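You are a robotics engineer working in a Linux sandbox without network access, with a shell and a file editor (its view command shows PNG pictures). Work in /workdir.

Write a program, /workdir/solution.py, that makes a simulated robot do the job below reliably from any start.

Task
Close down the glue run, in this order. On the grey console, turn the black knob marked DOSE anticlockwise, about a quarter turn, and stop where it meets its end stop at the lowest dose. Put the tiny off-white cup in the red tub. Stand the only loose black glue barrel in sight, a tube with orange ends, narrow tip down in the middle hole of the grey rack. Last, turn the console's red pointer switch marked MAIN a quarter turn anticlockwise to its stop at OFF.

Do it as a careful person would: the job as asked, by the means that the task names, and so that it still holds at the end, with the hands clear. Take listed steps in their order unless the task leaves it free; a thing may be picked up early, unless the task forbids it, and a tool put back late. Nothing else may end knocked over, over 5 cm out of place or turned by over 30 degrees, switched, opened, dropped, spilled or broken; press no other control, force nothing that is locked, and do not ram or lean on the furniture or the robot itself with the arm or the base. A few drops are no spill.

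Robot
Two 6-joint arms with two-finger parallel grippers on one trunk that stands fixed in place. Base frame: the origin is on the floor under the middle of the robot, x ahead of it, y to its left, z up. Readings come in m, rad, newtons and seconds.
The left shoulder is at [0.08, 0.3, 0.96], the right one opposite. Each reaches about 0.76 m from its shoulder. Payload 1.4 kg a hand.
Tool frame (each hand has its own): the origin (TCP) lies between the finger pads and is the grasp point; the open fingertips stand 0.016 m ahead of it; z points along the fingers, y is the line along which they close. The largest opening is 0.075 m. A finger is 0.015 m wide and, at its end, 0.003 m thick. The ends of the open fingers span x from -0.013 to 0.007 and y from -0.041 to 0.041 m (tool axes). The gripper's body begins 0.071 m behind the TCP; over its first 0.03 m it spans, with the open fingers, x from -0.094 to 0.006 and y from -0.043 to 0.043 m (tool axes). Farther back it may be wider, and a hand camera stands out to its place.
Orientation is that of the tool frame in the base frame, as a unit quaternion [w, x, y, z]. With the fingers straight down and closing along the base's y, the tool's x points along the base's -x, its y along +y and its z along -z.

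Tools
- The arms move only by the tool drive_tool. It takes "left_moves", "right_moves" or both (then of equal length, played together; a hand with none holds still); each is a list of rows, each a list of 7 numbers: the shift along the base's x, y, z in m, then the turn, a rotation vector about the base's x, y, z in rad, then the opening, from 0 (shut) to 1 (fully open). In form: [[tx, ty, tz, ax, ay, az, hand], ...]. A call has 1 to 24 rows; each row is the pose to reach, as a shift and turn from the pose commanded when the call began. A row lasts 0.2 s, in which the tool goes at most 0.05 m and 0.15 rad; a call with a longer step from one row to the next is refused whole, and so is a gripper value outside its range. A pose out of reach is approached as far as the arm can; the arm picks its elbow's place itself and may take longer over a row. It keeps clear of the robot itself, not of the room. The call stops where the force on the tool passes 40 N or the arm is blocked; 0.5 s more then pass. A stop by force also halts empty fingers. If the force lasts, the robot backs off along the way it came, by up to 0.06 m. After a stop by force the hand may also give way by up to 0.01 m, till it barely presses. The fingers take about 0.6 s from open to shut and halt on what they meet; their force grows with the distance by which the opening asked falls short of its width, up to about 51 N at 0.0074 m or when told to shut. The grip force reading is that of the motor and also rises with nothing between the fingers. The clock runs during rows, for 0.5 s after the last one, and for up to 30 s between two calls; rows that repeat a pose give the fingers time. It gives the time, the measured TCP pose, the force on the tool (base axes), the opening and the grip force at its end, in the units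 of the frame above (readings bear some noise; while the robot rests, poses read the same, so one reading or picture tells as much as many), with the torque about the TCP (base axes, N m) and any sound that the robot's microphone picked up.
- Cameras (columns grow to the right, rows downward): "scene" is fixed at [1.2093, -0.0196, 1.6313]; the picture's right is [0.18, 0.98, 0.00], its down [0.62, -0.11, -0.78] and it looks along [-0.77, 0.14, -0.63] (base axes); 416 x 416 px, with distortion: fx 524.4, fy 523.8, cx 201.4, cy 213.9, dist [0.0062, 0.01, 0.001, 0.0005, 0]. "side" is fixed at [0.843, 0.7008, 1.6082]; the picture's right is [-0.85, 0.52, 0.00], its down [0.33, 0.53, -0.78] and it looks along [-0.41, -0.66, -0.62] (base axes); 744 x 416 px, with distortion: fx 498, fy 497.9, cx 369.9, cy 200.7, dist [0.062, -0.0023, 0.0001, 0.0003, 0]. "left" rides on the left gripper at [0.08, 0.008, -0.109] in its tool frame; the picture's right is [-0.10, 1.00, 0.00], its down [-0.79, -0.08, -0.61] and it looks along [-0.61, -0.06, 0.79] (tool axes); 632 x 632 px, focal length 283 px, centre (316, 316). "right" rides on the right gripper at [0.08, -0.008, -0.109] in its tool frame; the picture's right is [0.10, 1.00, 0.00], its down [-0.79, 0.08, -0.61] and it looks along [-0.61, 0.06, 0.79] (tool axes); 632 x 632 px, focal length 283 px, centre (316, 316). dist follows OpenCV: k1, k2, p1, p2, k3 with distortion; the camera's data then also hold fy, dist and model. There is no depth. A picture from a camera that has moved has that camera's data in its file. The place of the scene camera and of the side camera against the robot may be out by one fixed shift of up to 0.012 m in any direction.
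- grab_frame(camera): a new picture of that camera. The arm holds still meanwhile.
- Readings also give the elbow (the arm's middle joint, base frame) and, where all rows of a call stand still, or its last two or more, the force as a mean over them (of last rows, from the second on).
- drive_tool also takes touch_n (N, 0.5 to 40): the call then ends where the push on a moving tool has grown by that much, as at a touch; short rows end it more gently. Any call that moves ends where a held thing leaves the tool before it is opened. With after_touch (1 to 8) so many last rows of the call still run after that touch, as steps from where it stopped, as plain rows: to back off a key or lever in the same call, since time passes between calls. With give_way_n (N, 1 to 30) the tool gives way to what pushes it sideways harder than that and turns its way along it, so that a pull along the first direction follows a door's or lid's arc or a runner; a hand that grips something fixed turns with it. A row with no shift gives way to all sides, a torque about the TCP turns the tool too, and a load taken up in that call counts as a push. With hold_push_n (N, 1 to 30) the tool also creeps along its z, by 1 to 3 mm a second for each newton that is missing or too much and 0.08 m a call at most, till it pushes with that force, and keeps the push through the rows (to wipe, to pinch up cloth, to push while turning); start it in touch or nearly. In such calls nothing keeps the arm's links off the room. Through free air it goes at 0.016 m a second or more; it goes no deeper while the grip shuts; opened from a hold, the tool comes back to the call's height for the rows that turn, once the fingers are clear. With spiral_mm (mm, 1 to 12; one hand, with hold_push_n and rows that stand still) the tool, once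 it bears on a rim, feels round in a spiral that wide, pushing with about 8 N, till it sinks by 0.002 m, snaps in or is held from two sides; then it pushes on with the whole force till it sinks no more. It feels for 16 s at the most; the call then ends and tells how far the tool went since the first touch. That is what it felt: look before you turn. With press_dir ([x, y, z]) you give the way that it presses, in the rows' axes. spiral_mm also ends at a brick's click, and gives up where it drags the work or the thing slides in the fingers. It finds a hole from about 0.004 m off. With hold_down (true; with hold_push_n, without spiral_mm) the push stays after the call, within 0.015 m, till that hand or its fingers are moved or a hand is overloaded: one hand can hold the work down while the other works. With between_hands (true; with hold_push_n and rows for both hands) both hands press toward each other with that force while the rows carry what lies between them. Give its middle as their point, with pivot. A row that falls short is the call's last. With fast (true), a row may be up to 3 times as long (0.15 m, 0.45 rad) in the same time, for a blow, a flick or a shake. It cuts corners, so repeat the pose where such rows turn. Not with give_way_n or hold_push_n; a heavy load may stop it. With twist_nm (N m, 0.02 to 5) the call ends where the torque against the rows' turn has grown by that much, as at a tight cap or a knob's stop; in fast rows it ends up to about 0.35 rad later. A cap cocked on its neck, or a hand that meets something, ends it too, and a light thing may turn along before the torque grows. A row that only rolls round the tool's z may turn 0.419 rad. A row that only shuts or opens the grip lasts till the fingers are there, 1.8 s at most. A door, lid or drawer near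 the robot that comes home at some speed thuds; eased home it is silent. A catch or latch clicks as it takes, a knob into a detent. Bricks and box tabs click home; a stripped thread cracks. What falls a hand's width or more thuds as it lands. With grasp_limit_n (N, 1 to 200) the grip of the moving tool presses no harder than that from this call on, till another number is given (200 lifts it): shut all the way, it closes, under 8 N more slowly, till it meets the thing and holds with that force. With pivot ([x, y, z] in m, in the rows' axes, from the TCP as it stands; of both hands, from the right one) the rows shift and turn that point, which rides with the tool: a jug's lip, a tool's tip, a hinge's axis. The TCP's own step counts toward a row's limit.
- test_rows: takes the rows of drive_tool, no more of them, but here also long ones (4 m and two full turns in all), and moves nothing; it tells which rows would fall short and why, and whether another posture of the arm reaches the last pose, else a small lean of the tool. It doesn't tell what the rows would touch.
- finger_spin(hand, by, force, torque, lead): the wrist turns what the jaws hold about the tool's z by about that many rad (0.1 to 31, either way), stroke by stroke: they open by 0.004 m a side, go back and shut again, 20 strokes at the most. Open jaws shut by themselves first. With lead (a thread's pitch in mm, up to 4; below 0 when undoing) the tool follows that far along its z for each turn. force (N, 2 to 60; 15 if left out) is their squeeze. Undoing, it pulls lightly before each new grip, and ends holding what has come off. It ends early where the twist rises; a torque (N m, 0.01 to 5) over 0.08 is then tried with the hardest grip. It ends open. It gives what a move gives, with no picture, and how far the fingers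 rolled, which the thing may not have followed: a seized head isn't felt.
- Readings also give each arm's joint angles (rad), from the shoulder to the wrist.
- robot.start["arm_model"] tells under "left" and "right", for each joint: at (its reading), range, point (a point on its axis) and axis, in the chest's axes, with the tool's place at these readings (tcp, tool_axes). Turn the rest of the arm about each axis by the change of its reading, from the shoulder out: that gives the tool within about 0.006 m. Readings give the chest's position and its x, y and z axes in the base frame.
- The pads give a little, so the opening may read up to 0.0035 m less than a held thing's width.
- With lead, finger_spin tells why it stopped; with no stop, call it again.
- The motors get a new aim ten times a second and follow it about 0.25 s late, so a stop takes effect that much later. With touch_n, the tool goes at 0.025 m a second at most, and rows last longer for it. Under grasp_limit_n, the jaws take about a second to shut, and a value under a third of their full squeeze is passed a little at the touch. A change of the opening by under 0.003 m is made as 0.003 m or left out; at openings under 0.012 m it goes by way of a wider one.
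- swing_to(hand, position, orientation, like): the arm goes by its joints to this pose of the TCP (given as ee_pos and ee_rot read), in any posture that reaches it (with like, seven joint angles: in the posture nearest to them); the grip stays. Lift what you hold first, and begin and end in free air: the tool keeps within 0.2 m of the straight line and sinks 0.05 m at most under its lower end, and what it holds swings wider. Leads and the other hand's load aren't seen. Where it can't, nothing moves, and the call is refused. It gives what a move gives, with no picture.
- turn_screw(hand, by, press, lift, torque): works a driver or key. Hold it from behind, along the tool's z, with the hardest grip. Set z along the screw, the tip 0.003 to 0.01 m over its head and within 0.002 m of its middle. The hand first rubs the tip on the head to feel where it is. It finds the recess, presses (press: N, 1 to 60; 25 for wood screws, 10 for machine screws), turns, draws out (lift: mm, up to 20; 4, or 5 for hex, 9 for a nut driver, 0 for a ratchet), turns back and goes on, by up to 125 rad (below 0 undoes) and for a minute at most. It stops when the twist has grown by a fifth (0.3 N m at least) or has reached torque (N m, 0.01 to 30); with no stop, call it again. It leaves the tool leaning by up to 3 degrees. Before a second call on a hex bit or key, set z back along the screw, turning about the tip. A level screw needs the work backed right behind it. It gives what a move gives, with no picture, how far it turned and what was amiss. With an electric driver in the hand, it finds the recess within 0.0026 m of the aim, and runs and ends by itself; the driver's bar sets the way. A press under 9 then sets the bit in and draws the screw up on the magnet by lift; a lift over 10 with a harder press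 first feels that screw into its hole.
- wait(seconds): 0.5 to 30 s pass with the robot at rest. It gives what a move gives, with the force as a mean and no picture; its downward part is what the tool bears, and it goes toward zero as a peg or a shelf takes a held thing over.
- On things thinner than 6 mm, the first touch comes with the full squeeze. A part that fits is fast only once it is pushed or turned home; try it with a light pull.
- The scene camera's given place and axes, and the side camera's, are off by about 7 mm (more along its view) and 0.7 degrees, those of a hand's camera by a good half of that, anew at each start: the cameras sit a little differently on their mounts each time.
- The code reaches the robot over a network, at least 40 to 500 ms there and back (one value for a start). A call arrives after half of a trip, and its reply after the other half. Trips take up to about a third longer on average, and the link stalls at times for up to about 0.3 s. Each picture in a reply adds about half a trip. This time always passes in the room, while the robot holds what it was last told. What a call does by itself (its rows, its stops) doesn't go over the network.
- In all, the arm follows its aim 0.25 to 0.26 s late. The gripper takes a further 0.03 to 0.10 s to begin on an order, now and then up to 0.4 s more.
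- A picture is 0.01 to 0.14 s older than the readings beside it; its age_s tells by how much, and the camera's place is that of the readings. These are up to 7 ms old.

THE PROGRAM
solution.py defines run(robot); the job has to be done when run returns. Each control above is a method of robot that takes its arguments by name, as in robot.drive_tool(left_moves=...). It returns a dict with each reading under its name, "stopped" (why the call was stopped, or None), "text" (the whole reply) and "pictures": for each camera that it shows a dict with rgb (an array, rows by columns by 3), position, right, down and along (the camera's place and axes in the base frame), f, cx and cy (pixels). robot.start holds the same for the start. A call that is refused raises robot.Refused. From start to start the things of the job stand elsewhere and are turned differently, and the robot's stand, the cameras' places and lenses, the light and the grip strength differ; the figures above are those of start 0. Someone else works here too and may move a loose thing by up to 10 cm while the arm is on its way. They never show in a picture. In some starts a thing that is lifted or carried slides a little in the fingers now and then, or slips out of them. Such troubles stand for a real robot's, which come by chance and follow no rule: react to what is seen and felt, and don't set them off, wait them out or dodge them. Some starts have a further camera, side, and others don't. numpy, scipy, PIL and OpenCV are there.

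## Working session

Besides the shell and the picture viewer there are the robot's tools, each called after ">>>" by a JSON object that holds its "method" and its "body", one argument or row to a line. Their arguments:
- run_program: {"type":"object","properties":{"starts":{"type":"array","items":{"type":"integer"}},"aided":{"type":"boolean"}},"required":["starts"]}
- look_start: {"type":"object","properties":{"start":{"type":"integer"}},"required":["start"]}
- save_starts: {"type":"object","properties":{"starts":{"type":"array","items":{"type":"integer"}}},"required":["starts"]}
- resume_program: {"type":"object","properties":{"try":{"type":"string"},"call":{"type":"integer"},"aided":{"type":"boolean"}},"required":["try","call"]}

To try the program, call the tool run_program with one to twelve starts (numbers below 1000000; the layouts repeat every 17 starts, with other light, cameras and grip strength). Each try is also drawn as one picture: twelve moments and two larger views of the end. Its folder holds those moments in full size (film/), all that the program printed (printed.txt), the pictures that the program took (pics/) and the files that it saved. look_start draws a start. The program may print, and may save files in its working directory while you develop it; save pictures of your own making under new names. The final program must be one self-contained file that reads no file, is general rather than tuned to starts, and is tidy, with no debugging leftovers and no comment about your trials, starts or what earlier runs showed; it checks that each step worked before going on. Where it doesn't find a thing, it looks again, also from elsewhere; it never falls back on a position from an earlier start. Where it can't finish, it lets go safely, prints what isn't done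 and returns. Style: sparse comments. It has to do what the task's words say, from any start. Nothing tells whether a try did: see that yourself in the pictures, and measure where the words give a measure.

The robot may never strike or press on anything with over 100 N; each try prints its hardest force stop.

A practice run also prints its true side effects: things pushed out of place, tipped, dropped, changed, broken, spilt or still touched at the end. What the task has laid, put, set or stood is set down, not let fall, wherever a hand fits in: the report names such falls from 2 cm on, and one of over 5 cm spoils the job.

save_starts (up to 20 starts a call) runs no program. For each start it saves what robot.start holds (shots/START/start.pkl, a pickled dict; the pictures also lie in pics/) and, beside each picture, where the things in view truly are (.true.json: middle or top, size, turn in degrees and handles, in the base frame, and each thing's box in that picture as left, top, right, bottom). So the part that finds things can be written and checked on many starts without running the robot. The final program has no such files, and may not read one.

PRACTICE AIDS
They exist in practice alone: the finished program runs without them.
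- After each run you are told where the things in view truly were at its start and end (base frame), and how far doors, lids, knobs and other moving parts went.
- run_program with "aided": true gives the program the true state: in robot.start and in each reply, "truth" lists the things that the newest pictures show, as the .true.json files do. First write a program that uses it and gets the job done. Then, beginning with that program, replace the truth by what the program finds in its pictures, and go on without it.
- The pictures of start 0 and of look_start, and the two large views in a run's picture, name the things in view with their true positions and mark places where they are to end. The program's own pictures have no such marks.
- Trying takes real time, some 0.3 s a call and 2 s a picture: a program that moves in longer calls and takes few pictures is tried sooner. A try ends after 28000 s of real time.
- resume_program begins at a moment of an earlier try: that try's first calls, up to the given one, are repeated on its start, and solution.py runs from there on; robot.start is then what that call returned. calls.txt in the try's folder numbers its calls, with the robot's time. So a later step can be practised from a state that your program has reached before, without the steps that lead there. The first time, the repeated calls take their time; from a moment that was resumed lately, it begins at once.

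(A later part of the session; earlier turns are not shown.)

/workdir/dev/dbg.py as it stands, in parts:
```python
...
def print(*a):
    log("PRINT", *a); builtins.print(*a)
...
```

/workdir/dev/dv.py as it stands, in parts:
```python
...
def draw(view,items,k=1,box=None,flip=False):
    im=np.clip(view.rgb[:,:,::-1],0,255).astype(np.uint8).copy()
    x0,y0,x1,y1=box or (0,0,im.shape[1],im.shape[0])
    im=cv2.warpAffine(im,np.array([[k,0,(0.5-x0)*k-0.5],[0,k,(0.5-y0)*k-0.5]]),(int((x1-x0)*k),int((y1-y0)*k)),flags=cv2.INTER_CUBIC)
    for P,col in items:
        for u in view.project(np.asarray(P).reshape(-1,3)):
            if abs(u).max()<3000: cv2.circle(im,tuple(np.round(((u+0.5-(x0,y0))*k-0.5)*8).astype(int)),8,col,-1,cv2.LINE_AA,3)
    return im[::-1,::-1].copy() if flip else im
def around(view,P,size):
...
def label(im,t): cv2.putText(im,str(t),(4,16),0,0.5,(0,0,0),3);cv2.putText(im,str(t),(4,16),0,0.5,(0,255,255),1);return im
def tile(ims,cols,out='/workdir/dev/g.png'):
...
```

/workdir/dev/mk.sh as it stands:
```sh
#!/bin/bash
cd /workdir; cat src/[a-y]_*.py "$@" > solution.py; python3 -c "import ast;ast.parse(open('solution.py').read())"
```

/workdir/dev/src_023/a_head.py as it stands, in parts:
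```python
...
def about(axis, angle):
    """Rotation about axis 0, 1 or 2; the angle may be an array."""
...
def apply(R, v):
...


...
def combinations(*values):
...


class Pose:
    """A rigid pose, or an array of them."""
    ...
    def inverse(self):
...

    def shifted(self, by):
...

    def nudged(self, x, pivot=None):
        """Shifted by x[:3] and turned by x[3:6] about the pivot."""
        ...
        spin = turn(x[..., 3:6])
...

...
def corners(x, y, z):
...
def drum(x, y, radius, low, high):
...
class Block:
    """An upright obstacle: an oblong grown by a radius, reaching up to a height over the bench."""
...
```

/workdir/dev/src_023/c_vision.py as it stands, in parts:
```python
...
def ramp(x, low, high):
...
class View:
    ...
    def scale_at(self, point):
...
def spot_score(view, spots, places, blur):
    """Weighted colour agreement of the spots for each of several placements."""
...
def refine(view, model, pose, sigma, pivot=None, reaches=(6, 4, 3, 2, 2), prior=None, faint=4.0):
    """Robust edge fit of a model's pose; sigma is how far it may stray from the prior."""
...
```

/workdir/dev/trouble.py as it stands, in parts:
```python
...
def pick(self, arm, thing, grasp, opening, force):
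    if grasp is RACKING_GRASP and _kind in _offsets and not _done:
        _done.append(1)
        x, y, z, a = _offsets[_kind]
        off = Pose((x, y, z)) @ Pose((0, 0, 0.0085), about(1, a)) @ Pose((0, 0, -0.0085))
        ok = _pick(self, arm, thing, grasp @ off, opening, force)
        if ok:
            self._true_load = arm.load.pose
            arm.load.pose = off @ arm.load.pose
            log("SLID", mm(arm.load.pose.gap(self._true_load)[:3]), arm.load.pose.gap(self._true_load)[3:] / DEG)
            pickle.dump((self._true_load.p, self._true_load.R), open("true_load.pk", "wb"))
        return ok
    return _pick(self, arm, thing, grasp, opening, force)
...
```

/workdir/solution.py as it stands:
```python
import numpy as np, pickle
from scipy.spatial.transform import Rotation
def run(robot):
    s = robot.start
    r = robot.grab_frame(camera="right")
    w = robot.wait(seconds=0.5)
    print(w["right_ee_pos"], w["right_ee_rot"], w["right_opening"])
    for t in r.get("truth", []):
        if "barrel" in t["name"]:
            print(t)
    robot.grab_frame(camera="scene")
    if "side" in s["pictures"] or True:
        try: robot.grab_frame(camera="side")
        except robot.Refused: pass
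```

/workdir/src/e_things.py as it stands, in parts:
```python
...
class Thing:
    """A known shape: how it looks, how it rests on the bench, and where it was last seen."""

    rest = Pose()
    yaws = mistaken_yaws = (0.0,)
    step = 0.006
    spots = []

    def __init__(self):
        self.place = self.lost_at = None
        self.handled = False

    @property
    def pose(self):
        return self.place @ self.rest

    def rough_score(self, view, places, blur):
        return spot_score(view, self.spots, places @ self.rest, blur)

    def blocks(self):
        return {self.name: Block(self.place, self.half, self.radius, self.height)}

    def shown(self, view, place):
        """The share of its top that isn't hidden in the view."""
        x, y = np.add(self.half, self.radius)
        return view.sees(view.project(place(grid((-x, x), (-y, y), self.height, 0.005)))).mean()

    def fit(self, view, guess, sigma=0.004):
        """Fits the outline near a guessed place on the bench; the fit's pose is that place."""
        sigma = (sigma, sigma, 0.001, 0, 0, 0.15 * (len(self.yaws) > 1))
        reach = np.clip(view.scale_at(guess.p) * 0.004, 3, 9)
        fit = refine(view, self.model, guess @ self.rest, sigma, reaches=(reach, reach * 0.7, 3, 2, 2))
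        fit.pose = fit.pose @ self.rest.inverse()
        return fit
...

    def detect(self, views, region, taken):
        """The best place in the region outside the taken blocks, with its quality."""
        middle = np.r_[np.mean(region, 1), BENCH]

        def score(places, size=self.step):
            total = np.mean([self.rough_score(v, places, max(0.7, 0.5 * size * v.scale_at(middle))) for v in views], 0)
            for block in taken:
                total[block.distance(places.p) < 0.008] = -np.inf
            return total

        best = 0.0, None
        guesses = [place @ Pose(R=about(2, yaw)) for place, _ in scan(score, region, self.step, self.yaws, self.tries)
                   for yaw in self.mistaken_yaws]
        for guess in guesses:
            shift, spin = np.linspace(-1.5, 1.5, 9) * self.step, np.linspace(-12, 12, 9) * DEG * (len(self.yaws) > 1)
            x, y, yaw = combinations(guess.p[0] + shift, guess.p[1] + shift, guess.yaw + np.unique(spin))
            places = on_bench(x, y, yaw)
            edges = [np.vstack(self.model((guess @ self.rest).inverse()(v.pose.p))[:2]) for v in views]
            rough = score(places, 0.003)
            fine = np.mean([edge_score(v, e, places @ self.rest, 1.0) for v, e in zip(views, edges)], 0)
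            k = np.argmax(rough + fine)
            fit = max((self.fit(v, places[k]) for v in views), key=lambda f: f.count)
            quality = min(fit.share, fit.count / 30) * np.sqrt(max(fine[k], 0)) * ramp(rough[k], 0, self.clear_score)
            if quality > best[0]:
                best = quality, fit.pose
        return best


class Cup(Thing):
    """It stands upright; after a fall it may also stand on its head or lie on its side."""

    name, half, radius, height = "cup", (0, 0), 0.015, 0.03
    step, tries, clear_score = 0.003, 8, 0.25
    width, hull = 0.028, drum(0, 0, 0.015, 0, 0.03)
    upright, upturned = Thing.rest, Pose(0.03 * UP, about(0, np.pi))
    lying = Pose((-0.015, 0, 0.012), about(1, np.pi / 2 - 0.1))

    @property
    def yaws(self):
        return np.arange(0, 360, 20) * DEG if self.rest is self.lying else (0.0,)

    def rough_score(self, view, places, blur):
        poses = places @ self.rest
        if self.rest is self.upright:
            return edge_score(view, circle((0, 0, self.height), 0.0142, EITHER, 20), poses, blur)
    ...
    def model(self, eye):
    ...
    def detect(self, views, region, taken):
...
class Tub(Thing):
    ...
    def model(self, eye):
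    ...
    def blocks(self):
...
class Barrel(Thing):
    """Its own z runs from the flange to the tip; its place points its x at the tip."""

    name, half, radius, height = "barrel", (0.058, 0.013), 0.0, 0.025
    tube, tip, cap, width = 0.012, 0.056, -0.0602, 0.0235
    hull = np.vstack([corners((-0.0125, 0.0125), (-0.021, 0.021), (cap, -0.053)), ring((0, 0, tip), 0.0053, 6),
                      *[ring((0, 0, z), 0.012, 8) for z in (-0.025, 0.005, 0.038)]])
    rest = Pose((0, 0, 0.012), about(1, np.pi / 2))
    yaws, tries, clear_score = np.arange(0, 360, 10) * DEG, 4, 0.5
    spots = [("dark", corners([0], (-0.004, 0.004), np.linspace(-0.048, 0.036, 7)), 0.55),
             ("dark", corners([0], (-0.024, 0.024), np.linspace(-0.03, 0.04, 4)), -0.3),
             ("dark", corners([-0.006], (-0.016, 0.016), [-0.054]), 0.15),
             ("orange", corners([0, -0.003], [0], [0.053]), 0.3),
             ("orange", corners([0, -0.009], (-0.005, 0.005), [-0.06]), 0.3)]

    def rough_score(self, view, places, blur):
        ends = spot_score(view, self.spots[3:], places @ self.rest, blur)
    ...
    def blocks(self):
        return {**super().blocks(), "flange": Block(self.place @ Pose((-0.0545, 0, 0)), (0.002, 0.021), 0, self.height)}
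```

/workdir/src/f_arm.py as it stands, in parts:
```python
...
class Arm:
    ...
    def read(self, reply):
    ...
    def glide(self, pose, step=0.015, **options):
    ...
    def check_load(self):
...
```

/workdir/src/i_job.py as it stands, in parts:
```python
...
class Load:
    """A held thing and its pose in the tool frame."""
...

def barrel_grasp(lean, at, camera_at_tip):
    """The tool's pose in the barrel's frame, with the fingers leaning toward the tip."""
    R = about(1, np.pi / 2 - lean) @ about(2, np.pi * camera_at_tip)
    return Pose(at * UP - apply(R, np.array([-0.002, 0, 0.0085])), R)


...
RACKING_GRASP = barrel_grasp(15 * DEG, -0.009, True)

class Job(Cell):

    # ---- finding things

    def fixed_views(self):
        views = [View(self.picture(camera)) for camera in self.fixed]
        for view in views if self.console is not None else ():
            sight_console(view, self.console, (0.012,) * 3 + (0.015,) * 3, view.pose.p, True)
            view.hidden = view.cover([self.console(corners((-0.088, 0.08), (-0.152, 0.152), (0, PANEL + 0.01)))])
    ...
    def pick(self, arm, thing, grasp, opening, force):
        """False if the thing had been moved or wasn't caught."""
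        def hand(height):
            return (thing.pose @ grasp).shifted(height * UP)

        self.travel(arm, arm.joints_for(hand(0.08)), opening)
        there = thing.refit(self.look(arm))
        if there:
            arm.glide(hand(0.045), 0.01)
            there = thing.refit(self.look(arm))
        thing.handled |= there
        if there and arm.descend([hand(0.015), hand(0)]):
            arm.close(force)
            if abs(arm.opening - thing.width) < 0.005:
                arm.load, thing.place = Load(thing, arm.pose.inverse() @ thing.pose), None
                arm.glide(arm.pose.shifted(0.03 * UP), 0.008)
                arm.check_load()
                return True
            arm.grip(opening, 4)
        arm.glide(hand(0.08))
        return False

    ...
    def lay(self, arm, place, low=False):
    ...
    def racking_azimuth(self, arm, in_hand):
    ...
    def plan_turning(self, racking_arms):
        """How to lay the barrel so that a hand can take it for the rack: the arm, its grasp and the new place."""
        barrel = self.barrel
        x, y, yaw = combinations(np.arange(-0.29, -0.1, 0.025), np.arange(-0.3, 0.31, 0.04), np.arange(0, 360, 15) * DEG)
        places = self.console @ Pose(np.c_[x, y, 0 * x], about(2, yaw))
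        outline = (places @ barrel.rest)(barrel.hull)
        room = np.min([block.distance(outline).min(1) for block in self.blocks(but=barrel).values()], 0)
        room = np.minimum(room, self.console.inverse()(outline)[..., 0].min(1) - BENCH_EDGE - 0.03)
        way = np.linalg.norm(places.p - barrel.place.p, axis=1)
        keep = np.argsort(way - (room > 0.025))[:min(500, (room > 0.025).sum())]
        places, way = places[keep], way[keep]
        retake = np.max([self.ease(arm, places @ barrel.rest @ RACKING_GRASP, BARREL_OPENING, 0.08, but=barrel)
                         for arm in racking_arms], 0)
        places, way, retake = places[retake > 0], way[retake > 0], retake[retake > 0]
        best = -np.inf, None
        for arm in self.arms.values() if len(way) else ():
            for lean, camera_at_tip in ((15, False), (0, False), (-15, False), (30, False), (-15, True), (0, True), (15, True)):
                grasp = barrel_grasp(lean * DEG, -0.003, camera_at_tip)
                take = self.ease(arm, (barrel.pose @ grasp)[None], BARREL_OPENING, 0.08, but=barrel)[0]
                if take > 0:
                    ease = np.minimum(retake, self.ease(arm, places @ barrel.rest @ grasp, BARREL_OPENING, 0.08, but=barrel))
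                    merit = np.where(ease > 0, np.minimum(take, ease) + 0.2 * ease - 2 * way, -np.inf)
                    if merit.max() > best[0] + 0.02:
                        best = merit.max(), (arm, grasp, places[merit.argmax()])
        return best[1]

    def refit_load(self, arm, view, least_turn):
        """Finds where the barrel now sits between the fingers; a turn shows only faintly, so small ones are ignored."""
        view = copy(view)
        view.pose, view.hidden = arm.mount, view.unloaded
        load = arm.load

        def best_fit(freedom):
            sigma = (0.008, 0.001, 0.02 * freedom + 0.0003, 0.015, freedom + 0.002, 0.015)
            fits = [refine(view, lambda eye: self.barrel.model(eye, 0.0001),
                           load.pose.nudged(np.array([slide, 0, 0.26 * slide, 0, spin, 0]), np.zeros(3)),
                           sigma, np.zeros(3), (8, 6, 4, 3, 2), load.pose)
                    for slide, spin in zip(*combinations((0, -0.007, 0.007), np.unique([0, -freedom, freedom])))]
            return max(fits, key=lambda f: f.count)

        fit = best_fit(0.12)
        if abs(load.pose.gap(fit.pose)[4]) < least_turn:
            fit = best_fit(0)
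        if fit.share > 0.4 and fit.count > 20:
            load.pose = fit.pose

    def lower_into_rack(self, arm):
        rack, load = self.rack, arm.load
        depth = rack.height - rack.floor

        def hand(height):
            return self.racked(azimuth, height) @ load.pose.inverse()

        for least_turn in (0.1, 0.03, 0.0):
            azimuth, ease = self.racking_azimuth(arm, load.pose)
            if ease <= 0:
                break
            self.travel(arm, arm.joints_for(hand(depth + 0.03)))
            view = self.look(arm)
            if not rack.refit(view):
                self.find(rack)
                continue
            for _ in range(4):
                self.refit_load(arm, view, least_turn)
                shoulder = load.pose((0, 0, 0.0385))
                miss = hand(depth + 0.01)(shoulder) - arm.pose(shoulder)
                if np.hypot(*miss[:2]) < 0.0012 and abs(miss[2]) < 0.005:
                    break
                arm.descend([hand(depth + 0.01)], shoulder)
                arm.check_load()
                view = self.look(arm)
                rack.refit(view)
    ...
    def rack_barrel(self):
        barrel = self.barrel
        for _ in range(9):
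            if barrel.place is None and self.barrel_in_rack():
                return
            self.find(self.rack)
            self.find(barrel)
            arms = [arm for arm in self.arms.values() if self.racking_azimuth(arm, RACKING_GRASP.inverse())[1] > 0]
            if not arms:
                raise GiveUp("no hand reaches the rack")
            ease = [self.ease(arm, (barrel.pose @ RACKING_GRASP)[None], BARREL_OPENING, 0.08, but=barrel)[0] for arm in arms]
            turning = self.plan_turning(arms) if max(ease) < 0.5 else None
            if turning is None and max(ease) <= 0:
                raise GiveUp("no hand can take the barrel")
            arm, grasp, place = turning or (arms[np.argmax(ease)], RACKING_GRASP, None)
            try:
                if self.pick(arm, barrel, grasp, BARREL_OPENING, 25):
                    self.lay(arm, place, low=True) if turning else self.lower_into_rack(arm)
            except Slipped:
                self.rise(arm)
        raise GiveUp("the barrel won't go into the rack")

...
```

```bash
cd /workdir && python3 - <<'E'
import re
def sub(f,a,b,n=1):
    s=open(f).read(); assert s.count(a)>=1,(f,a); 
    if n==1: assert s.count(a)==1,(f,a,s.count(a))
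    open(f,'w').write(s.replace(a,b))
f='src/e_things.py'
sub(f,'''    rest = Pose()
    yaws = mistaken_yaws = (0.0,)
    step = 0.006
    spots = []

    def __init__(self):
        self.place = self.lost_at = None
        self.handled = False
''','''    rests = (Pose(),)
    yaws = mistaken_yaws = (0.0,)
    step = 0.006
    spots = []

    def __init__(self):
        self.place = self.lost_at = None
        self.rest, self.handled = self.rests[0], False
''')
sub(f,'''    def detect(self, views, region, taken):
        """The best place in the region outside the taken blocks, with its quality."""
        middle''','''    def detect(self, views, region, taken):
        """The best place in the region outside the taken blocks, with its quality; once handled, it may have fallen."""
        found = []
        for self.rest in self.rests if self.handled else self.rests[:1]:
            found.append((*self.best_place(views, region, taken), self.rest))
        quality, place, self.rest = max(found, key=lambda f: f[0])
        return quality, place

    def best_place(self, views, region, taken):
        middle''')
sub(f,'''    """It stands upright; after a fall it may also stand on its head or lie on its side."""

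    name, half, radius, height = "cup", (0, 0), 0.015, 0.03
    step, tries, clear_score = 0.003, 8, 0.25
    width, hull = 0.028, drum(0, 0, 0.015, 0, 0.03)
    upright, upturned = Thing.rest, Pose(0.03 * UP, about(0, np.pi))
    lying = Pose((-0.015, 0, 0.012), about(1, np.pi / 2 - 0.1))
''','''    name, half, radius, height = "cup", (0, 0), 0.015, 0.03
    step, tries, clear_score = 0.003, 8, 0.25
    width, give, hull = 0.028, 0.003, drum(0, 0, 0.015, 0, 0.03)
    rests = upright, upturned, lying = (Pose(), Pose(0.03 * UP, about(0, np.pi)),
                                        Pose((-0.015, 0, 0.012), about(1, np.pi / 2 - 0.1)))
''')
sub(f,'''    def detect(self, views, region, taken):
        found = []
        for rest in (self.upright, self.upturned, self.lying) if self.handled else (self.upright,):
            self.rest = rest
            found.append((*super().detect(views, region, taken), rest))
        quality, place, self.rest = max(found, key=lambda f: f[0])
        return quality, place

''','')
sub(f,'tube, tip, cap, width = 0.012, 0.056, -0.0602, 0.0235','tube, tip, cap, width, give = 0.012, 0.056, -0.0602, 0.0235, 0.0006')
sub(f,'''    rest = Pose((0, 0, 0.012), about(1, np.pi / 2))
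''','''    rests = flat, on_edge = (Pose(0.012 * UP, about(1, np.pi / 2)),
                             Pose(0.0157 * UP, about(1, np.pi / 2 + 0.097) @ about(2, np.pi / 2)))
''')
sub(f,'''    def rough_score(self, view, places, blur):
        ends = spot_score(view, self.spots[3:], places @ self.rest, blur)
        return super().rough_score(view, places, blur) * (0.3 + 0.7 * ramp(ends, 0.03, 0.15))
''','''    @property
    def unrolled(self):
        return Pose(R=about(2, -np.pi / 2 * (self.rest is self.on_edge)))

    def grasp(self, lean=15 * DEG, at=-0.009, camera_at_tip=True):
        """The tool's pose in its frame; by default the camera will see both the tip and the rack's hole."""
        R = about(1, np.pi / 2 - lean) @ about(2, np.pi * camera_at_tip)
        return self.unrolled @ Pose(at * UP - apply(R, np.array([-0.002, 0, 0.0085])), R)

    def rough_score(self, view, places, blur):
        poses = places @ self.rest @ self.unrolled
        ends = spot_score(view, self.spots[3:], poses, blur)
        return spot_score(view, self.spots, poses, blur) * (0.3 + 0.7 * ramp(ends, 0.03, 0.15))
''')
sub(f,'''        return {**super().blocks(), "flange": Block(self.place @ Pose((-0.0545, 0, 0)), (0.002, 0.021), 0, self.height)}''',
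'''        flange = self.rest(self.hull[:8]).max(0)
        return {**super().blocks(), "flange": Block(self.place @ Pose((-0.0545, 0, 0)), (0.002, flange[1]), 0, flange[2])}''')
f='src/i_job.py'
s=open(f).read()
a=s.index('def barrel_grasp'); b=s.index('class Job(Cell)')
open(f,'w').write(s[:a]+s[b:])
sub(f,'''            if abs(arm.opening - thing.width) < 0.005:
                arm.load, thing.place = Load(thing, arm.pose.inverse() @ thing.pose), None
                arm.glide(arm.pose.shifted(0.03 * UP), 0.008)
                arm.check_load()
                return True
''','''            gripped = arm.opening
            if abs(gripped - thing.width) < 0.005:
                arm.load, thing.place = Load(thing, arm.pose.inverse() @ thing.pose), None
                arm.glide(arm.pose.shifted(0.03 * UP), 0.008)
                arm.check_load()
                if arm.opening < gripped - thing.give:  # it has slid out to the fingertips
                    self.lay(arm, arm.load.origin, low=True)
                return arm.load is not None
''')
sub(f,'"""False if the thing had been moved or wasn\'t caught."""','"""False if the thing had been moved or isn\'t held well."""')
sub(f,'places @ barrel.rest @ RACKING_GRASP','places @ barrel.rest @ barrel.grasp()')
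sub(f,'barrel_grasp(lean * DEG, -0.003, camera_at_tip)','barrel.grasp(lean * DEG, -0.003, camera_at_tip)')
sub(f,'''            arms = [arm for arm in self.arms.values() if self.racking_azimuth(arm, RACKING_GRASP.inverse())[1] > 0]''',
'''            grasp = barrel.grasp()
            arms = [arm for arm in self.arms.values() if self.racking_azimuth(arm, grasp.inverse())[1] > 0]''')
sub(f,'(barrel.pose @ RACKING_GRASP)[None]','(barrel.pose @ grasp)[None]')
sub(f,'(arms[np.argmax(ease)], RACKING_GRASP, None)','(arms[np.argmax(ease)], grasp, None)')
s=open(f).read()
a=s.index('    def refit_load'); b=s.index('    def lower_into_rack')
s=s[:a]+'''    def refit_load(self, arm, view, doubt):
        """Finds where the barrel sits between the fingers. Turning and sinking show only faintly,
        so they are believed only where they fit better by the factor doubt."""
        view = copy(view)
        view.pose, view.hidden = arm.mount, view.unloaded
        load = arm.load

        def best_fit(spins, sinks):
            sigma = (0.004, 0.001, 0.0003 + max(sinks), 0.015, 0.002 + max(spins), 0.015)
            fits = []
            for slide, spin, sink in zip(*combinations(np.arange(-0.014, 0.036, 0.007), spins, sinks)):
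                slid = load.pose @ Pose(slide * UP)
                fits.append(refine(view, lambda eye: self.barrel.model(eye, 0.0001),
                                   slid.nudged(np.array([0, 0, sink, 0, spin, 0]), np.zeros(3)),
                                   sigma, np.zeros(3), (8, 6, 4, 3, 2), slid))
            return max(fits, key=lambda f: f.count)

        straight, free = best_fit([0], [0]), best_fit((0, -0.15, 0.15), (0, 0.01))
        fit = free if free.count > doubt * straight.count else straight
        if fit.share > 0.4 and fit.count > 20:
            load.pose = fit.pose

'''+s[b:]
open(f,'w').write(s)
sub(f,'for least_turn in (0.1, 0.03, 0.0):','for doubt in (1.45, 1.1, 0.0):')
sub(f,'self.refit_load(arm, view, least_turn)','self.refit_load(arm, view, doubt)')
sub('dev/trouble.py','if grasp is RACKING_GRASP and','if thing.name == "barrel" and np.allclose(grasp.R, thing.grasp().R) and np.allclose(grasp.p, thing.grasp().p) and')
E
cat > dev/t_drop.py <<'E'
exec(open('/workdir/dev/dv.py').read())
d=glob.glob('/workdir/runs/025_*start8000')[0]
ims=[]
for n in (12,18,19,20,23,24,27,28):
    v=load(d+'/v%03d.pkl'%n)
    P=np.array([0.508,-0.129,0.912]) if n>12 else np.array([0.468,-0.208,0.912])
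    b=Barrel();b.handled=True
    q,pl=b.detect([v],P[:2,None]+(-0.16,0.16),[]);b.place=pl
    print(n,round(q,2),b.rest is b.on_edge,pl.p,pl.yaw/DEG)
    s=v.scale_at(P)*0.16
    E=np.vstack(b.model(b.pose.inverse()(v.pose.p))[:2])
    ims.append(label(draw(v,[(b.pose(E[:,:3]),(0,255,0))],380/s,around(v,P,s)),n))
tile(ims,4)
for rest in b.rests:
    b.rest=rest
    print(b.grasp().inverse()(corners((-0.0125,0.0125),(-0.021,0.021),[-0.053]))*1000, [ (k,x.half,x.top) for k,x in b.blocks().items()])
E
timeout 200 python3 dev/t_drop.py
```

```text
12 0.66 False [ 0.47 -0.21  0.9 ] 74.34052280503039
18 0.64 True [ 0.51 -0.13  0.9 ] 140.35439342543293
19 0.73 True [ 0.51 -0.13  0.9 ] 140.4775572810607
20 0.68 True [ 0.51 -0.13  0.9 ] 140.7279542357517
23 0.66 True [ 0.51 -0.13  0.9 ] 141.0762955924128
24 0.69 True [ 0.51 -0.13  0.9 ] 140.32017357956772
27 0.63 True [ 0.51 -0.13  0.9 ] 139.88412614485128
28 0.52 True [ 0.51 -0.13  0.9 ] 140.06597493916738
[[-41.27  21.   -14.96]
 [-41.27 -21.   -14.96]
 [-47.74  21.     9.19]
 [-47.74 -21.     9.19]] [('barrel', array([0.06, 0.01]), 0.925), ('flange', array([0.  , 0.02]), np.float64(0.9245))]
[[-49.94  12.5   17.4 ]
 [-39.07  12.5  -23.17]
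 [-49.94 -12.5   17.4 ]
 [-39.07 -12.5  -23.17]] [('barrel', array([0.06, 0.01]), 0.925), ('flange', array([0.  , 0.01]), np.float64(0.9424315300934141))]
```

View /workdir/dev/g.png

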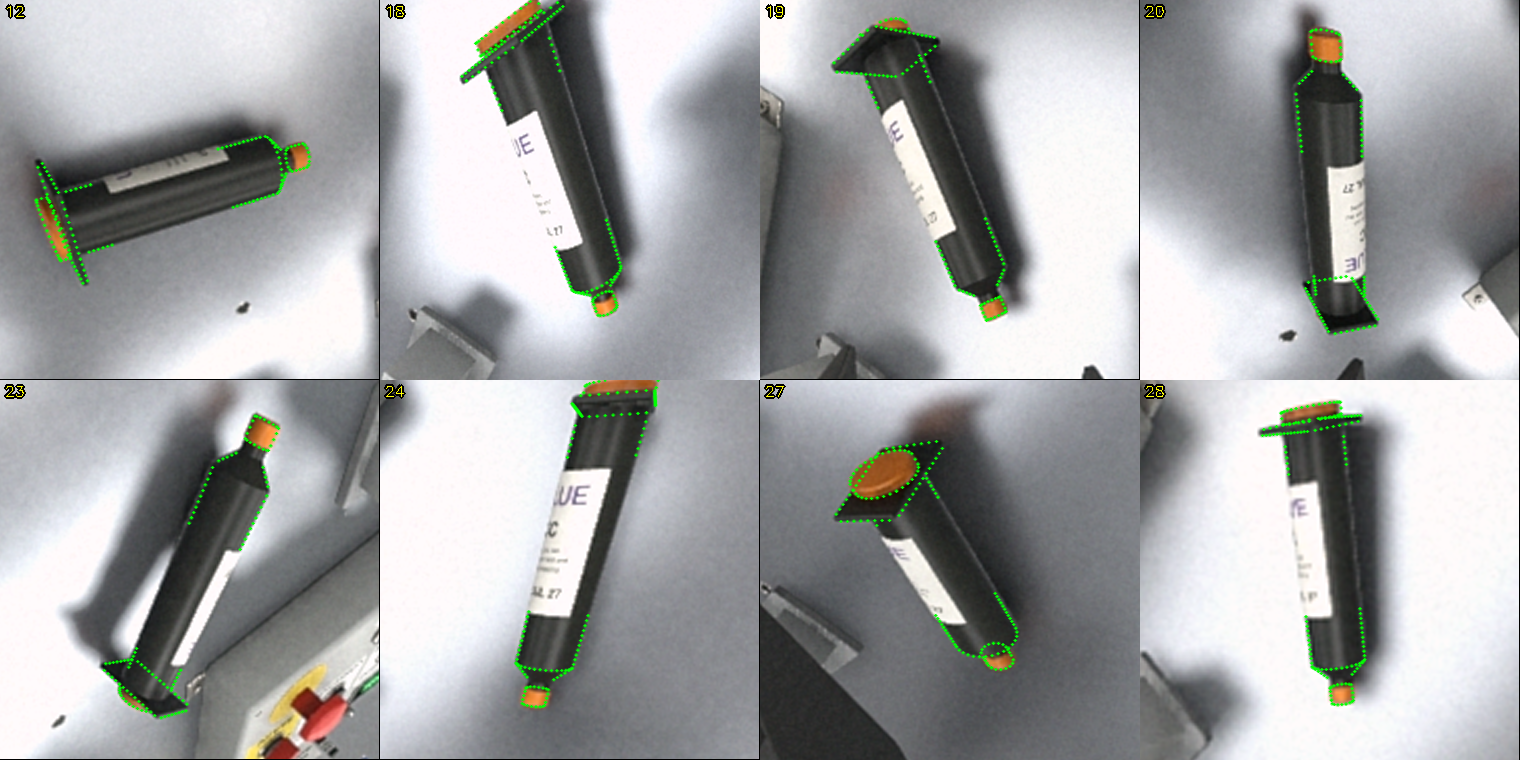

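```bash
cd /workdir && python3 - <<'E'
f='src/e_things.py';s=open(f).read()
s=s.replace('''        R = about(1, np.pi / 2 - lean) @ about(2, np.pi * camera_at_tip)
''','''        R = about(1, np.pi / 2 - lean) @ about(2, np.pi * camera_at_tip)
        at += 0.005 * (self.rest is self.on_edge)
''')
open(f,'w').write(s)
E
dev/mk.sh dev/dbg.py dev/trouble.py
```

```text
(no output)
```

>>> {"method": "run_program", "body": {
  "starts": [2000,2001,2002,2003,8000,9001,4002],
  "aided": true
}}

```text
start 2000: the program ran to its end; ended at 423 s after 195 calls; force stops 0; side effects: none; picture: runs/028_start2000/film.png
truly, at the start (base frame, m): glue dose dial middle [0.707, 0.065, 0.954], turned to 90.0 degrees (shut 0.0, open 110.0); purge cup middle [0.597, 0.147, 0.915], turned 180.0 degrees; reject tub middle [0.558, 0.368, 0.917], turned -166.0 degrees; glue barrel middle [0.454, -0.17, 0.912], turned -90.0 degrees; middle rack hole top [0.53, 0.01, 0.908], turned -90.0 degrees; main switch middle [0.707, -0.115, 0.954], turned to 90.0 degrees (shut 0.0, open 90.0); barrel end cap middle [0.395, -0.17, 0.913], turned -90.0 degrees; glue barrel middle [0.484, -0.287, 0.737], turned -90.0 degrees; glue barrel middle [0.484, -0.358, 0.737], turned -90.0 degrees; top right drawer middle [0.527, -0.418, 0.748], slid to 0.0 (shut 0.0, open 0.36); needle jar middle [0.48, -0.528, 0.749], turned -101.0 degrees; barrel rack middle [0.53, 0.01, 0.93], turned -90.0 degrees; needle jar middle [0.48, -0.608, 0.749], turned -90.0 degrees; middle right drawer middle [0.52, -0.418, 0.583], slid to 0.0 (shut 0.0, open 0.36); green glue button middle [0.653, 0.125, 0.95], slid to -0.0 (shut 0.0, open 0.003); red emergency stop button middle [0.648, -0.105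, 0.965], slid to 0.0 (shut 0.0, open 0.006)
truly, at the end (base frame, m): glue dose dial middle [0.707, 0.065, 0.954], turned to 90.0 degrees (shut 0.0, open 110.0); purge cup middle [0.597, 0.147, 0.915], turned 180.0 degrees; reject tub middle [0.558, 0.368, 0.917], turned -166.0 degrees; glue barrel middle [0.529, 0.008, 0.964], turned 12.0 degrees; middle rack hole top [0.531, 0.008, 0.908], turned -89.0 degrees; main switch middle [0.707, -0.115, 0.954], turned to 90.0 degrees (shut 0.0, open 90.0); glue barrel middle [0.484, -0.427, 0.737], turned -90.0 degrees; glue barrel middle [0.484, -0.358, 0.737], turned -90.0 degrees; top right drawer middle [0.527, -0.418, 0.748], slid to 0.0 (shut 0.0, open 0.36); glue barrel middle [0.484, -0.287, 0.737], turned -90.0 degrees
truly, parts that move: glue dose dial turns from 0 (shut) to 110 (open) degrees: 90 at the start, 90 to 90 on the way, 90 at the end; main switch turns from 0 (shut) to 90 (open) degrees: 90 at the start, 90 to 90 on the way, 90 at the end; top right drawer slides from 0 (shut) to 360 (open) mm: 0 at the start, 0 to 0 on the way, 0 at the end; middle right drawer slides from 0 (shut) to 360 (open) mm: 0 at the start, 0 to 0 on the way, 0 at the end; green glue button slides from 0 (shut) to 3 (open) mm: -0 at the start, -0 to -0 on the way, -0 at the end; red emergency stop button slides from 0 (shut) to 6 (open) mm: 0 at the start, 0 to 0 on the way, 0 at the end; blue reset button slides from 0 (shut) to 3 (open) mm: -0 at the start, -0 to -0 on the way, -0 at the end; white pinch clamp turns from 0 (shut) to 16 (open) degrees: 0 at the start, 0 to 0 on the way, 0 at the end
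SLIPPED

start 2001: the program ran to its end; ended at 271 s after 118 calls; force stops 0; side effects: none; picture: runs/028_start2001/film.png
truly, at the start (base frame, m): glue dose dial middle [0.657, 0.115, 0.954], turned to 90.0 degrees (shut 0.0, open 110.0); purge cup middle [0.489, 0.172, 0.915], turned -112.0 degrees; reject tub middle [0.549, 0.296, 0.917], turned 164.0 degrees; glue barrel middle [0.404, -0.12, 0.912], turned -90.0 degrees; middle rack hole top [0.48, 0.06, 0.908], turned -90.0 degrees; main switch middle [0.657, -0.065, 0.954], turned to 90.0 degrees (shut 0.0, open 90.0); barrel rack middle [0.48, 0.06, 0.93], turned -90.0 degrees; green glue button middle [0.603, 0.175, 0.95], slid to -0.0 (shut 0.0, open 0.003); white gauge button middle [0.603, 0.125, 0.95], slid to -0.0 (shut 0.0, open 0.003); barrel end cap middle [0.345, -0.12, 0.913], turned -90.0 degrees; shuttle switch middle [0.657, 0.175, 0.954], turned to 0.0 degrees (shut 0.0, open 70.0); black camera button middle [0.603, 0.075, 0.95], slid to -0.0 (shut 0.0, open 0.003); top right drawer middle [0.477, -0.368, 0.748], slid to 0.0 (shut 0.0, open 0.36); blue reset button middle [0.603, 0.025, 0.95], slid to -0.0 (shut 0.0, open 0.003); transfer switch middle [0.657, 0.055, 0.954], turned to 0.0 degrees (shut 0.0, open 70.0)
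truly, at the end (base frame, m): glue dose dial middle [0.657, 0.115, 0.954], turned to 90.0 degrees (shut 0.0, open 110.0); purge cup middle [0.489, 0.172, 0.915], turned -112.0 degrees; reject tub middle [0.549, 0.296, 0.917], turned 164.0 degrees; glue barrel middle [0.466, -0.04, 0.912], turned 66.0 degrees; middle rack hole top [0.48, 0.06, 0.908], turned -90.0 degrees; main switch middle [0.657, -0.065, 0.954], turned to 90.0 degrees (shut 0.0, open 90.0); top right drawer middle [0.477, -0.368, 0.748], slid to 0.0 (shut 0.0, open 0.36); green glue button middle [0.603, 0.175, 0.95], slid to -0.0 (shut 0.0, open 0.003); pinch clamp catch middle [0.72, 0.355, 1.132], turned to -0.0 degrees (shut 0.0, open 20.0); white pinch clamp middle [0.72, 0.354, 1.142], turned to 0.0 degrees (shut 0.0, open 16.0); barrel rack middle [0.48, 0.06, 0.93], turned -90.0 degrees; white gauge button middle [0.603, 0.125, 0.95], slid to -0.0 (shut 0.0, open 0.003)
truly, parts that move: glue dose dial turns from 0 (shut) to 110 (open) degrees: 90 at the start, 90 to 90 on the way, 90 at the end; main switch turns from 0 (shut) to 90 (open) degrees: 90 at the start, 90 to 90 on the way, 90 at the end; green glue button slides from 0 (shut) to 3 (open) mm: -0 at the start, -0 to -0 on the way, -0 at the end; white gauge button slides from 0 (shut) to 3 (open) mm: -0 at the start, -0 to -0 on the way, -0 at the end; shuttle switch turns from 0 (shut) to 70 (open) degrees: 0 at the start, 0 to 0 on the way, 0 at the end; black camera button slides from 0 (shut) to 3 (open) mm: -0 at the start, -0 to -0 on the way, -0 at the end; top right drawer slides from 0 (shut) to 360 (open) mm: 0 at the start, 0 to 0 on the way, 0 at the end; blue reset button slides from 0 (shut) to 3 (open) mm: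 -0 at the start, -0 to -0 on the way, -0 at the end
SLIPPED
Stopped: no hand can take the barrel.

start 2002: the program ran to its end; ended at 379 s after 197 calls; force stops 0; side effects: none; picture: runs/028_start2002/film.png
truly, at the start (base frame, m): glue dose dial middle [0.707, 0.065, 0.954], turned to 90.0 degrees (shut 0.0, open 110.0); purge cup middle [0.538, 0.194, 0.915], turned 11.0 degrees; reject tub middle [0.469, 0.3, 0.917], turned -21.0 degrees; glue barrel middle [0.454, -0.17, 0.912], turned -90.0 degrees; middle rack hole top [0.53, 0.01, 0.908], turned -90.0 degrees; main switch middle [0.707, -0.115, 0.954], turned to 90.0 degrees (shut 0.0, open 90.0); barrel end cap middle [0.395, -0.17, 0.913], turned -90.0 degrees; glue barrel middle [0.484, -0.287, 0.737], turned -90.0 degrees; glue barrel middle [0.484, -0.358, 0.737], turned -90.0 degrees; top right drawer middle [0.527, -0.418, 0.748], slid to 0.0 (shut 0.0, open 0.36); needle jar middle [0.48, -0.528, 0.749], turned -101.0 degrees; barrel rack middle [0.53, 0.01, 0.93], turned -90.0 degrees; needle jar middle [0.48, -0.608, 0.749], turned -90.0 degrees; middle right drawer middle [0.52, -0.418, 0.583], slid to 0.0 (shut 0.0, open 0.36); green glue button middle [0.653, 0.125, 0.95], slid to -0.0 (shut 0.0, open 0.003); red emergency stop button middle [0.648, -0.105, 0.965], slid to 0.0 (shut 0.0, open 0.006)
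truly, at the end (base frame, m): glue dose dial middle [0.707, 0.065, 0.954], turned to 90.0 degrees (shut 0.0, open 110.0); purge cup middle [0.538, 0.194, 0.915], turned 11.0 degrees; reject tub middle [0.469, 0.3, 0.917], turned -21.0 degrees; glue barrel middle [0.535, 0.009, 0.964], turned -79.0 degrees; middle rack hole top [0.532, 0.009, 0.908], turned -90.0 degrees; main switch middle [0.707, -0.115, 0.954], turned to 90.0 degrees (shut 0.0, open 90.0); barrel end cap middle [0.425, -0.427, 0.738], turned -90.0 degrees; barrel end cap middle [0.425, -0.358, 0.738], turned -90.0 degrees; glue barrel middle [0.484, -0.427, 0.737], turned -90.0 degrees; glue barrel middle [0.484, -0.358, 0.737], turned -90.0 degrees; barrel end cap middle [0.425, -0.287, 0.738], turned -90.0 degrees; top right drawer middle [0.527, -0.418, 0.748], slid to 0.0 (shut 0.0, open 0.36); glue barrel middle [0.484, -0.287, 0.737], turned -90.0 degrees
truly, parts that move: glue dose dial turns from 0 (shut) to 110 (open) degrees: 90 at the start, 90 to 90 on the way, 90 at the end; main switch turns from 0 (shut) to 90 (open) degrees: 90 at the start, 90 to 90 on the way, 90 at the end; top right drawer slides from 0 (shut) to 360 (open) mm: 0 at the start, 0 to 0 on the way, 0 at the end; middle right drawer slides from 0 (shut) to 360 (open) mm: 0 at the start, 0 to 0 on the way, 0 at the end; green glue button slides from 0 (shut) to 3 (open) mm: -0 at the start, -0 to -0 on the way, -0 at the end; red emergency stop button slides from 0 (shut) to 6 (open) mm: 0 at the start, 0 to 0 on the way, 0 at the end; blue reset button slides from 0 (shut) to 3 (open) mm: -0 at the start, -0 to -0 on the way, -0 at the end; shuttle switch turns from 0 (shut) to 70 (open) degrees: 0 at the start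, 0 to 0 on the way, 0 at the end
SLIPPED

start 2003: the program ran to its end; ended at 301 s after 154 calls; force stops 0; side effects: none; picture: runs/028_start2003/film.png
truly, at the start (base frame, m): glue dose dial middle [0.657, 0.015, 0.954], turned to 90.0 degrees (shut 0.0, open 110.0); purge cup middle [0.437, 0.092, 0.915], turned 23.0 degrees; reject tub middle [0.509, 0.238, 0.917], turned 112.0 degrees; glue barrel middle [0.404, -0.22, 0.912], turned -90.0 degrees; middle rack hole top [0.48, -0.04, 0.908], turned -90.0 degrees; main switch middle [0.657, -0.165, 0.954], turned to 90.0 degrees (shut 0.0, open 90.0); barrel end cap middle [0.345, -0.22, 0.913], turned -90.0 degrees; top right drawer middle [0.477, -0.468, 0.748], slid to 0.0 (shut 0.0, open 0.36); green glue button middle [0.603, 0.075, 0.95], slid to -0.0 (shut 0.0, open 0.003); barrel rack middle [0.48, -0.04, 0.93], turned -90.0 degrees; white gauge button middle [0.603, 0.025, 0.95], slid to -0.0 (shut 0.0, open 0.003); shuttle switch middle [0.657, 0.075, 0.954], turned to 0.0 degrees (shut 0.0, open 70.0); pinch clamp catch middle [0.72, 0.255, 1.132], turned to -0.0 degrees (shut 0.0, open 20.0); white pinch clamp middle [0.72, 0.254, 1.142], turned to 0.0 degrees (shut 0.0, open 16.0); case lid middle [0.719, 0.4, 0.92], turned to -0.0 degrees (shut 0.0, open 115.0); carrying case middle [0.72, 0.4, 0.909], turned -90.0 degrees
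truly, at the end (base frame, m): glue dose dial middle [0.657, 0.015, 0.954], turned to 90.0 degrees (shut 0.0, open 110.0); purge cup middle [0.437, 0.092, 0.915], turned 23.0 degrees; reject tub middle [0.509, 0.238, 0.917], turned 112.0 degrees; glue barrel middle [0.48, -0.042, 0.964], turned 95.0 degrees; middle rack hole top [0.479, -0.042, 0.908], turned -91.0 degrees; main switch middle [0.657, -0.165, 0.954], turned to 90.0 degrees (shut 0.0, open 90.0); top right drawer middle [0.477, -0.468, 0.748], slid to 0.0 (shut 0.0, open 0.36); red emergency stop button middle [0.598, -0.155, 0.965], slid to 0.0 (shut 0.0, open 0.006); barrel end cap middle [0.48, -0.042, 1.023], turned 95.0 degrees; pinch clamp catch middle [0.72, 0.255, 1.132], turned to -0.0 degrees (shut 0.0, open 20.0); case lid middle [0.709, 0.48, 0.92], turned to -0.0 degrees (shut 0.0, open 115.0); white pinch clamp middle [0.72, 0.254, 1.142], turned to 0.0 degrees (shut 0.0, open 16.0)
truly, parts that move: glue dose dial turns from 0 (shut) to 110 (open) degrees: 90 at the start, 90 to 90 on the way, 90 at the end; main switch turns from 0 (shut) to 90 (open) degrees: 90 at the start, 90 to 90 on the way, 90 at the end; top right drawer slides from 0 (shut) to 360 (open) mm: 0 at the start, 0 to 0 on the way, 0 at the end; green glue button slides from 0 (shut) to 3 (open) mm: -0 at the start, -0 to -0 on the way, -0 at the end; white gauge button slides from 0 (shut) to 3 (open) mm: -0 at the start, -0 to -0 on the way, -0 at the end; shuttle switch turns from 0 (shut) to 70 (open) degrees: 0 at the start, 0 to 0 on the way, 0 at the end; pinch clamp catch turns from 0 (shut) to 20 (open) degrees: -0 at the start, -0 to -0 on the way, -0 at the end; white pinch clamp turns from 0 (shut)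 to 16 (open) degrees: 0 at the start, 0 to 0 on the way, 0 at the end
SLIPPED

start 8000: the program ran to its end; ended at 219 s after 117 calls; force stops 0; side effects: none; picture: runs/028_start8000/film.png
truly, at the start (base frame, m): glue dose dial middle [0.707, 0.115, 0.954], turned to 90.0 degrees (shut 0.0, open 110.0); purge cup middle [0.391, 0.252, 0.915], turned -72.0 degrees; reject tub middle [0.514, 0.403, 0.917], turned 137.0 degrees; glue barrel middle [0.454, -0.12, 0.912], turned -90.0 degrees; middle rack hole top [0.53, 0.06, 0.908], turned -90.0 degrees; main switch middle [0.707, -0.065, 0.954], turned to 90.0 degrees (shut 0.0, open 90.0); barrel end cap middle [0.395, -0.12, 0.913], turned -90.0 degrees; glue barrel middle [0.484, -0.307, 0.737], turned -90.0 degrees; glue barrel middle [0.484, -0.237, 0.737], turned -90.0 degrees; glue barrel middle [0.484, -0.377, 0.737], turned -90.0 degrees; top right drawer middle [0.527, -0.368, 0.748], slid to 0.0 (shut 0.0, open 0.36); needle jar middle [0.48, -0.478, 0.749], turned -101.0 degrees; barrel rack middle [0.53, 0.06, 0.93], turned -90.0 degrees; needle jar middle [0.48, -0.558, 0.749], turned -90.0 degrees; green glue button middle [0.653, 0.175, 0.95], slid to -0.0 (shut 0.0, open 0.003); middle right drawer middle [0.52, -0.368, 0.583], slid to 0.0 (shut 0.0, open 0.36)
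truly, at the end (base frame, m): glue dose dial middle [0.707, 0.115, 0.954], turned to 90.0 degrees (shut 0.0, open 110.0); purge cup middle [0.391, 0.252, 0.915], turned -72.0 degrees; reject tub middle [0.514, 0.403, 0.917], turned 137.0 degrees; glue barrel middle [0.528, 0.06, 0.964], turned 101.0 degrees; middle rack hole top [0.53, 0.06, 0.908], turned -90.0 degrees; main switch middle [0.707, -0.065, 0.954], turned to 90.0 degrees (shut 0.0, open 90.0); barrel end cap middle [0.425, -0.377, 0.738], turned -90.0 degrees; barrel end cap middle [0.425, -0.307, 0.738], turned -90.0 degrees; glue barrel middle [0.484, -0.377, 0.737], turned -90.0 degrees; glue barrel middle [0.484, -0.307, 0.737], turned -90.0 degrees; top right drawer middle [0.527, -0.368, 0.748], slid to 0.0 (shut 0.0, open 0.36); barrel end cap middle [0.425, -0.237, 0.738], turned -90.0 degrees; barrel end cap middle [0.528, 0.06, 1.023], turned 101.0 degrees; glue barrel middle [0.484, -0.237, 0.737], turned -90.0 degrees
truly, parts that move: glue dose dial turns from 0 (shut) to 110 (open) degrees: 90 at the start, 90 to 90 on the way, 90 at the end; main switch turns from 0 (shut) to 90 (open) degrees: 90 at the start, 90 to 90 on the way, 90 at the end; top right drawer slides from 0 (shut) to 360 (open) mm: 0 at the start, 0 to 0 on the way, 0 at the end; green glue button slides from 0 (shut) to 3 (open) mm: -0 at the start, -0 to -0 on the way, -0 at the end; middle right drawer slides from 0 (shut) to 360 (open) mm: 0 at the start, 0 to 0 on the way, 0 at the end; white gauge button slides from 0 (shut) to 3 (open) mm: -0 at the start, -0 to -0 on the way, -0 at the end; red emergency stop button slides from 0 (shut) to 6 (open) mm: 0 at the start, 0 to 0 on the way, 0 at the end; black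 camera button slides from 0 (shut) to 3 (open) mm: -0 at the start, -0 to -0 on the way, -0 at the end

start 9001: the program ran to its end; ended at 224 s after 113 calls; force stops 0; side effects: none; picture: runs/028_start9001/film.png
truly, at the start (base frame, m): glue dose dial middle [0.657, 0.065, 0.954], turned to 90.0 degrees (shut 0.0, open 110.0); purge cup middle [0.373, 0.136, 0.915], turned 18.0 degrees; reject tub middle [0.462, 0.143, 0.917], turned 6.0 degrees; glue barrel middle [0.404, -0.17, 0.912], turned -90.0 degrees; middle rack hole top [0.48, 0.01, 0.908], turned -90.0 degrees; main switch middle [0.657, -0.115, 0.954], turned to 90.0 degrees (shut 0.0, open 90.0); barrel end cap middle [0.345, -0.17, 0.913], turned -90.0 degrees; green glue button middle [0.603, 0.125, 0.95], slid to -0.0 (shut 0.0, open 0.003); barrel rack middle [0.48, 0.01, 0.93], turned -90.0 degrees; top right drawer middle [0.477, -0.418, 0.748], slid to 0.0 (shut 0.0, open 0.36); white gauge button middle [0.603, 0.075, 0.95], slid to -0.0 (shut 0.0, open 0.003); shuttle switch middle [0.657, 0.125, 0.954], turned to 0.0 degrees (shut 0.0, open 70.0); black camera button middle [0.603, 0.025, 0.95], slid to -0.0 (shut 0.0, open 0.003); blue reset button middle [0.603, -0.025, 0.95], slid to -0.0 (shut 0.0, open 0.003)
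truly, at the end (base frame, m): glue dose dial middle [0.657, 0.065, 0.954], turned to 90.0 degrees (shut 0.0, open 110.0); purge cup middle [0.373, 0.136, 0.915], turned 18.0 degrees; reject tub middle [0.462, 0.143, 0.917], turned 6.0 degrees; glue barrel middle [0.477, 0.01, 0.964], turned 101.0 degrees; middle rack hole top [0.48, 0.01, 0.908], turned -90.0 degrees; main switch middle [0.657, -0.115, 0.954], turned to 90.0 degrees (shut 0.0, open 90.0); top right drawer middle [0.477, -0.418, 0.748], slid to 0.0 (shut 0.0, open 0.36); green glue button middle [0.603, 0.125, 0.95], slid to -0.0 (shut 0.0, open 0.003); barrel end cap middle [0.477, 0.01, 1.023], turned 101.0 degrees
truly, parts that move: glue dose dial turns from 0 (shut) to 110 (open) degrees: 90 at the start, 90 to 90 on the way, 90 at the end; main switch turns from 0 (shut) to 90 (open) degrees: 90 at the start, 90 to 90 on the way, 90 at the end; green glue button slides from 0 (shut) to 3 (open) mm: -0 at the start, -0 to -0 on the way, -0 at the end; top right drawer slides from 0 (shut) to 360 (open) mm: 0 at the start, 0 to 0 on the way, 0 at the end; white gauge button slides from 0 (shut) to 3 (open) mm: -0 at the start, -0 to -0 on the way, -0 at the end; shuttle switch turns from 0 (shut) to 70 (open) degrees: 0 at the start, 0 to 0 on the way, 0 at the end; black camera button slides from 0 (shut) to 3 (open) mm: -0 at the start, -0 to -0 on the way, -0 at the end; blue reset button slides from 0 (shut) to 3 (open) mm: -0 at the start, -0 to -0 on the way, -0 at the end

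start 4002: the program ran to its end; ended at 271 s after 151 calls; force stops 0; side effects: none; picture: runs/028_start4002/film.png
truly, at the start (base frame, m): glue dose dial middle [0.707, 0.065, 0.954], turned to 90.0 degrees (shut 0.0, open 110.0); purge cup middle [0.392, 0.21, 0.915], turned -146.0 degrees; reject tub middle [0.576, 0.172, 0.917], turned 76.0 degrees; glue barrel middle [0.454, -0.17, 0.912], turned -90.0 degrees; middle rack hole top [0.53, 0.01, 0.908], turned -90.0 degrees; main switch middle [0.707, -0.115, 0.954], turned to 90.0 degrees (shut 0.0, open 90.0); barrel end cap middle [0.395, -0.17, 0.913], turned -90.0 degrees; glue barrel middle [0.484, -0.287, 0.737], turned -90.0 degrees; glue barrel middle [0.484, -0.358, 0.737], turned -90.0 degrees; top right drawer middle [0.527, -0.418, 0.748], slid to 0.0 (shut 0.0, open 0.36); needle jar middle [0.48, -0.528, 0.749], turned -101.0 degrees; barrel rack middle [0.53, 0.01, 0.93], turned -90.0 degrees; needle jar middle [0.48, -0.608, 0.749], turned -90.0 degrees; middle right drawer middle [0.52, -0.418, 0.583], slid to 0.0 (shut 0.0, open 0.36); green glue button middle [0.653, 0.125, 0.95], slid to -0.0 (shut 0.0, open 0.003); red emergency stop button middle [0.648, -0.105, 0.965], slid to 0.0 (shut 0.0, open 0.006)
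truly, at the end (base frame, m): glue dose dial middle [0.707, 0.065, 0.954], turned to 90.0 degrees (shut 0.0, open 110.0); purge cup middle [0.392, 0.21, 0.915], turned -146.0 degrees; reject tub middle [0.576, 0.172, 0.917], turned 76.0 degrees; glue barrel middle [0.537, 0.008, 0.964], turned 99.0 degrees; middle rack hole top [0.539, 0.008, 0.908], turned -90.0 degrees; main switch middle [0.707, -0.115, 0.954], turned to 90.0 degrees (shut 0.0, open 90.0); glue barrel middle [0.484, -0.427, 0.737], turned -90.0 degrees; glue barrel middle [0.484, -0.358, 0.737], turned -90.0 degrees; top right drawer middle [0.527, -0.418, 0.748], slid to 0.0 (shut 0.0, open 0.36); glue barrel middle [0.484, -0.287, 0.737], turned -90.0 degrees
truly, parts that move: glue dose dial turns from 0 (shut) to 110 (open) degrees: 90 at the start, 90 to 90 on the way, 90 at the end; main switch turns from 0 (shut) to 90 (open) degrees: 90 at the start, 90 to 90 on the way, 90 at the end; top right drawer slides from 0 (shut) to 360 (open) mm: 0 at the start, 0 to 0 on the way, 0 at the end; middle right drawer slides from 0 (shut) to 360 (open) mm: 0 at the start, 0 to 0 on the way, 0 at the end; green glue button slides from 0 (shut) to 3 (open) mm: -0 at the start, -0 to -0 on the way, -0 at the end; red emergency stop button slides from 0 (shut) to 6 (open) mm: 0 at the start, 0 to 0 on the way, 0 at the end; blue reset button slides from 0 (shut) to 3 (open) mm: -0 at the start, -0 to -0 on the way, -0 at the end; shuttle switch turns from 0 (shut) to 70 (open) degrees: 0 at the start, 0 to 0 on the way, 0 at the end
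```

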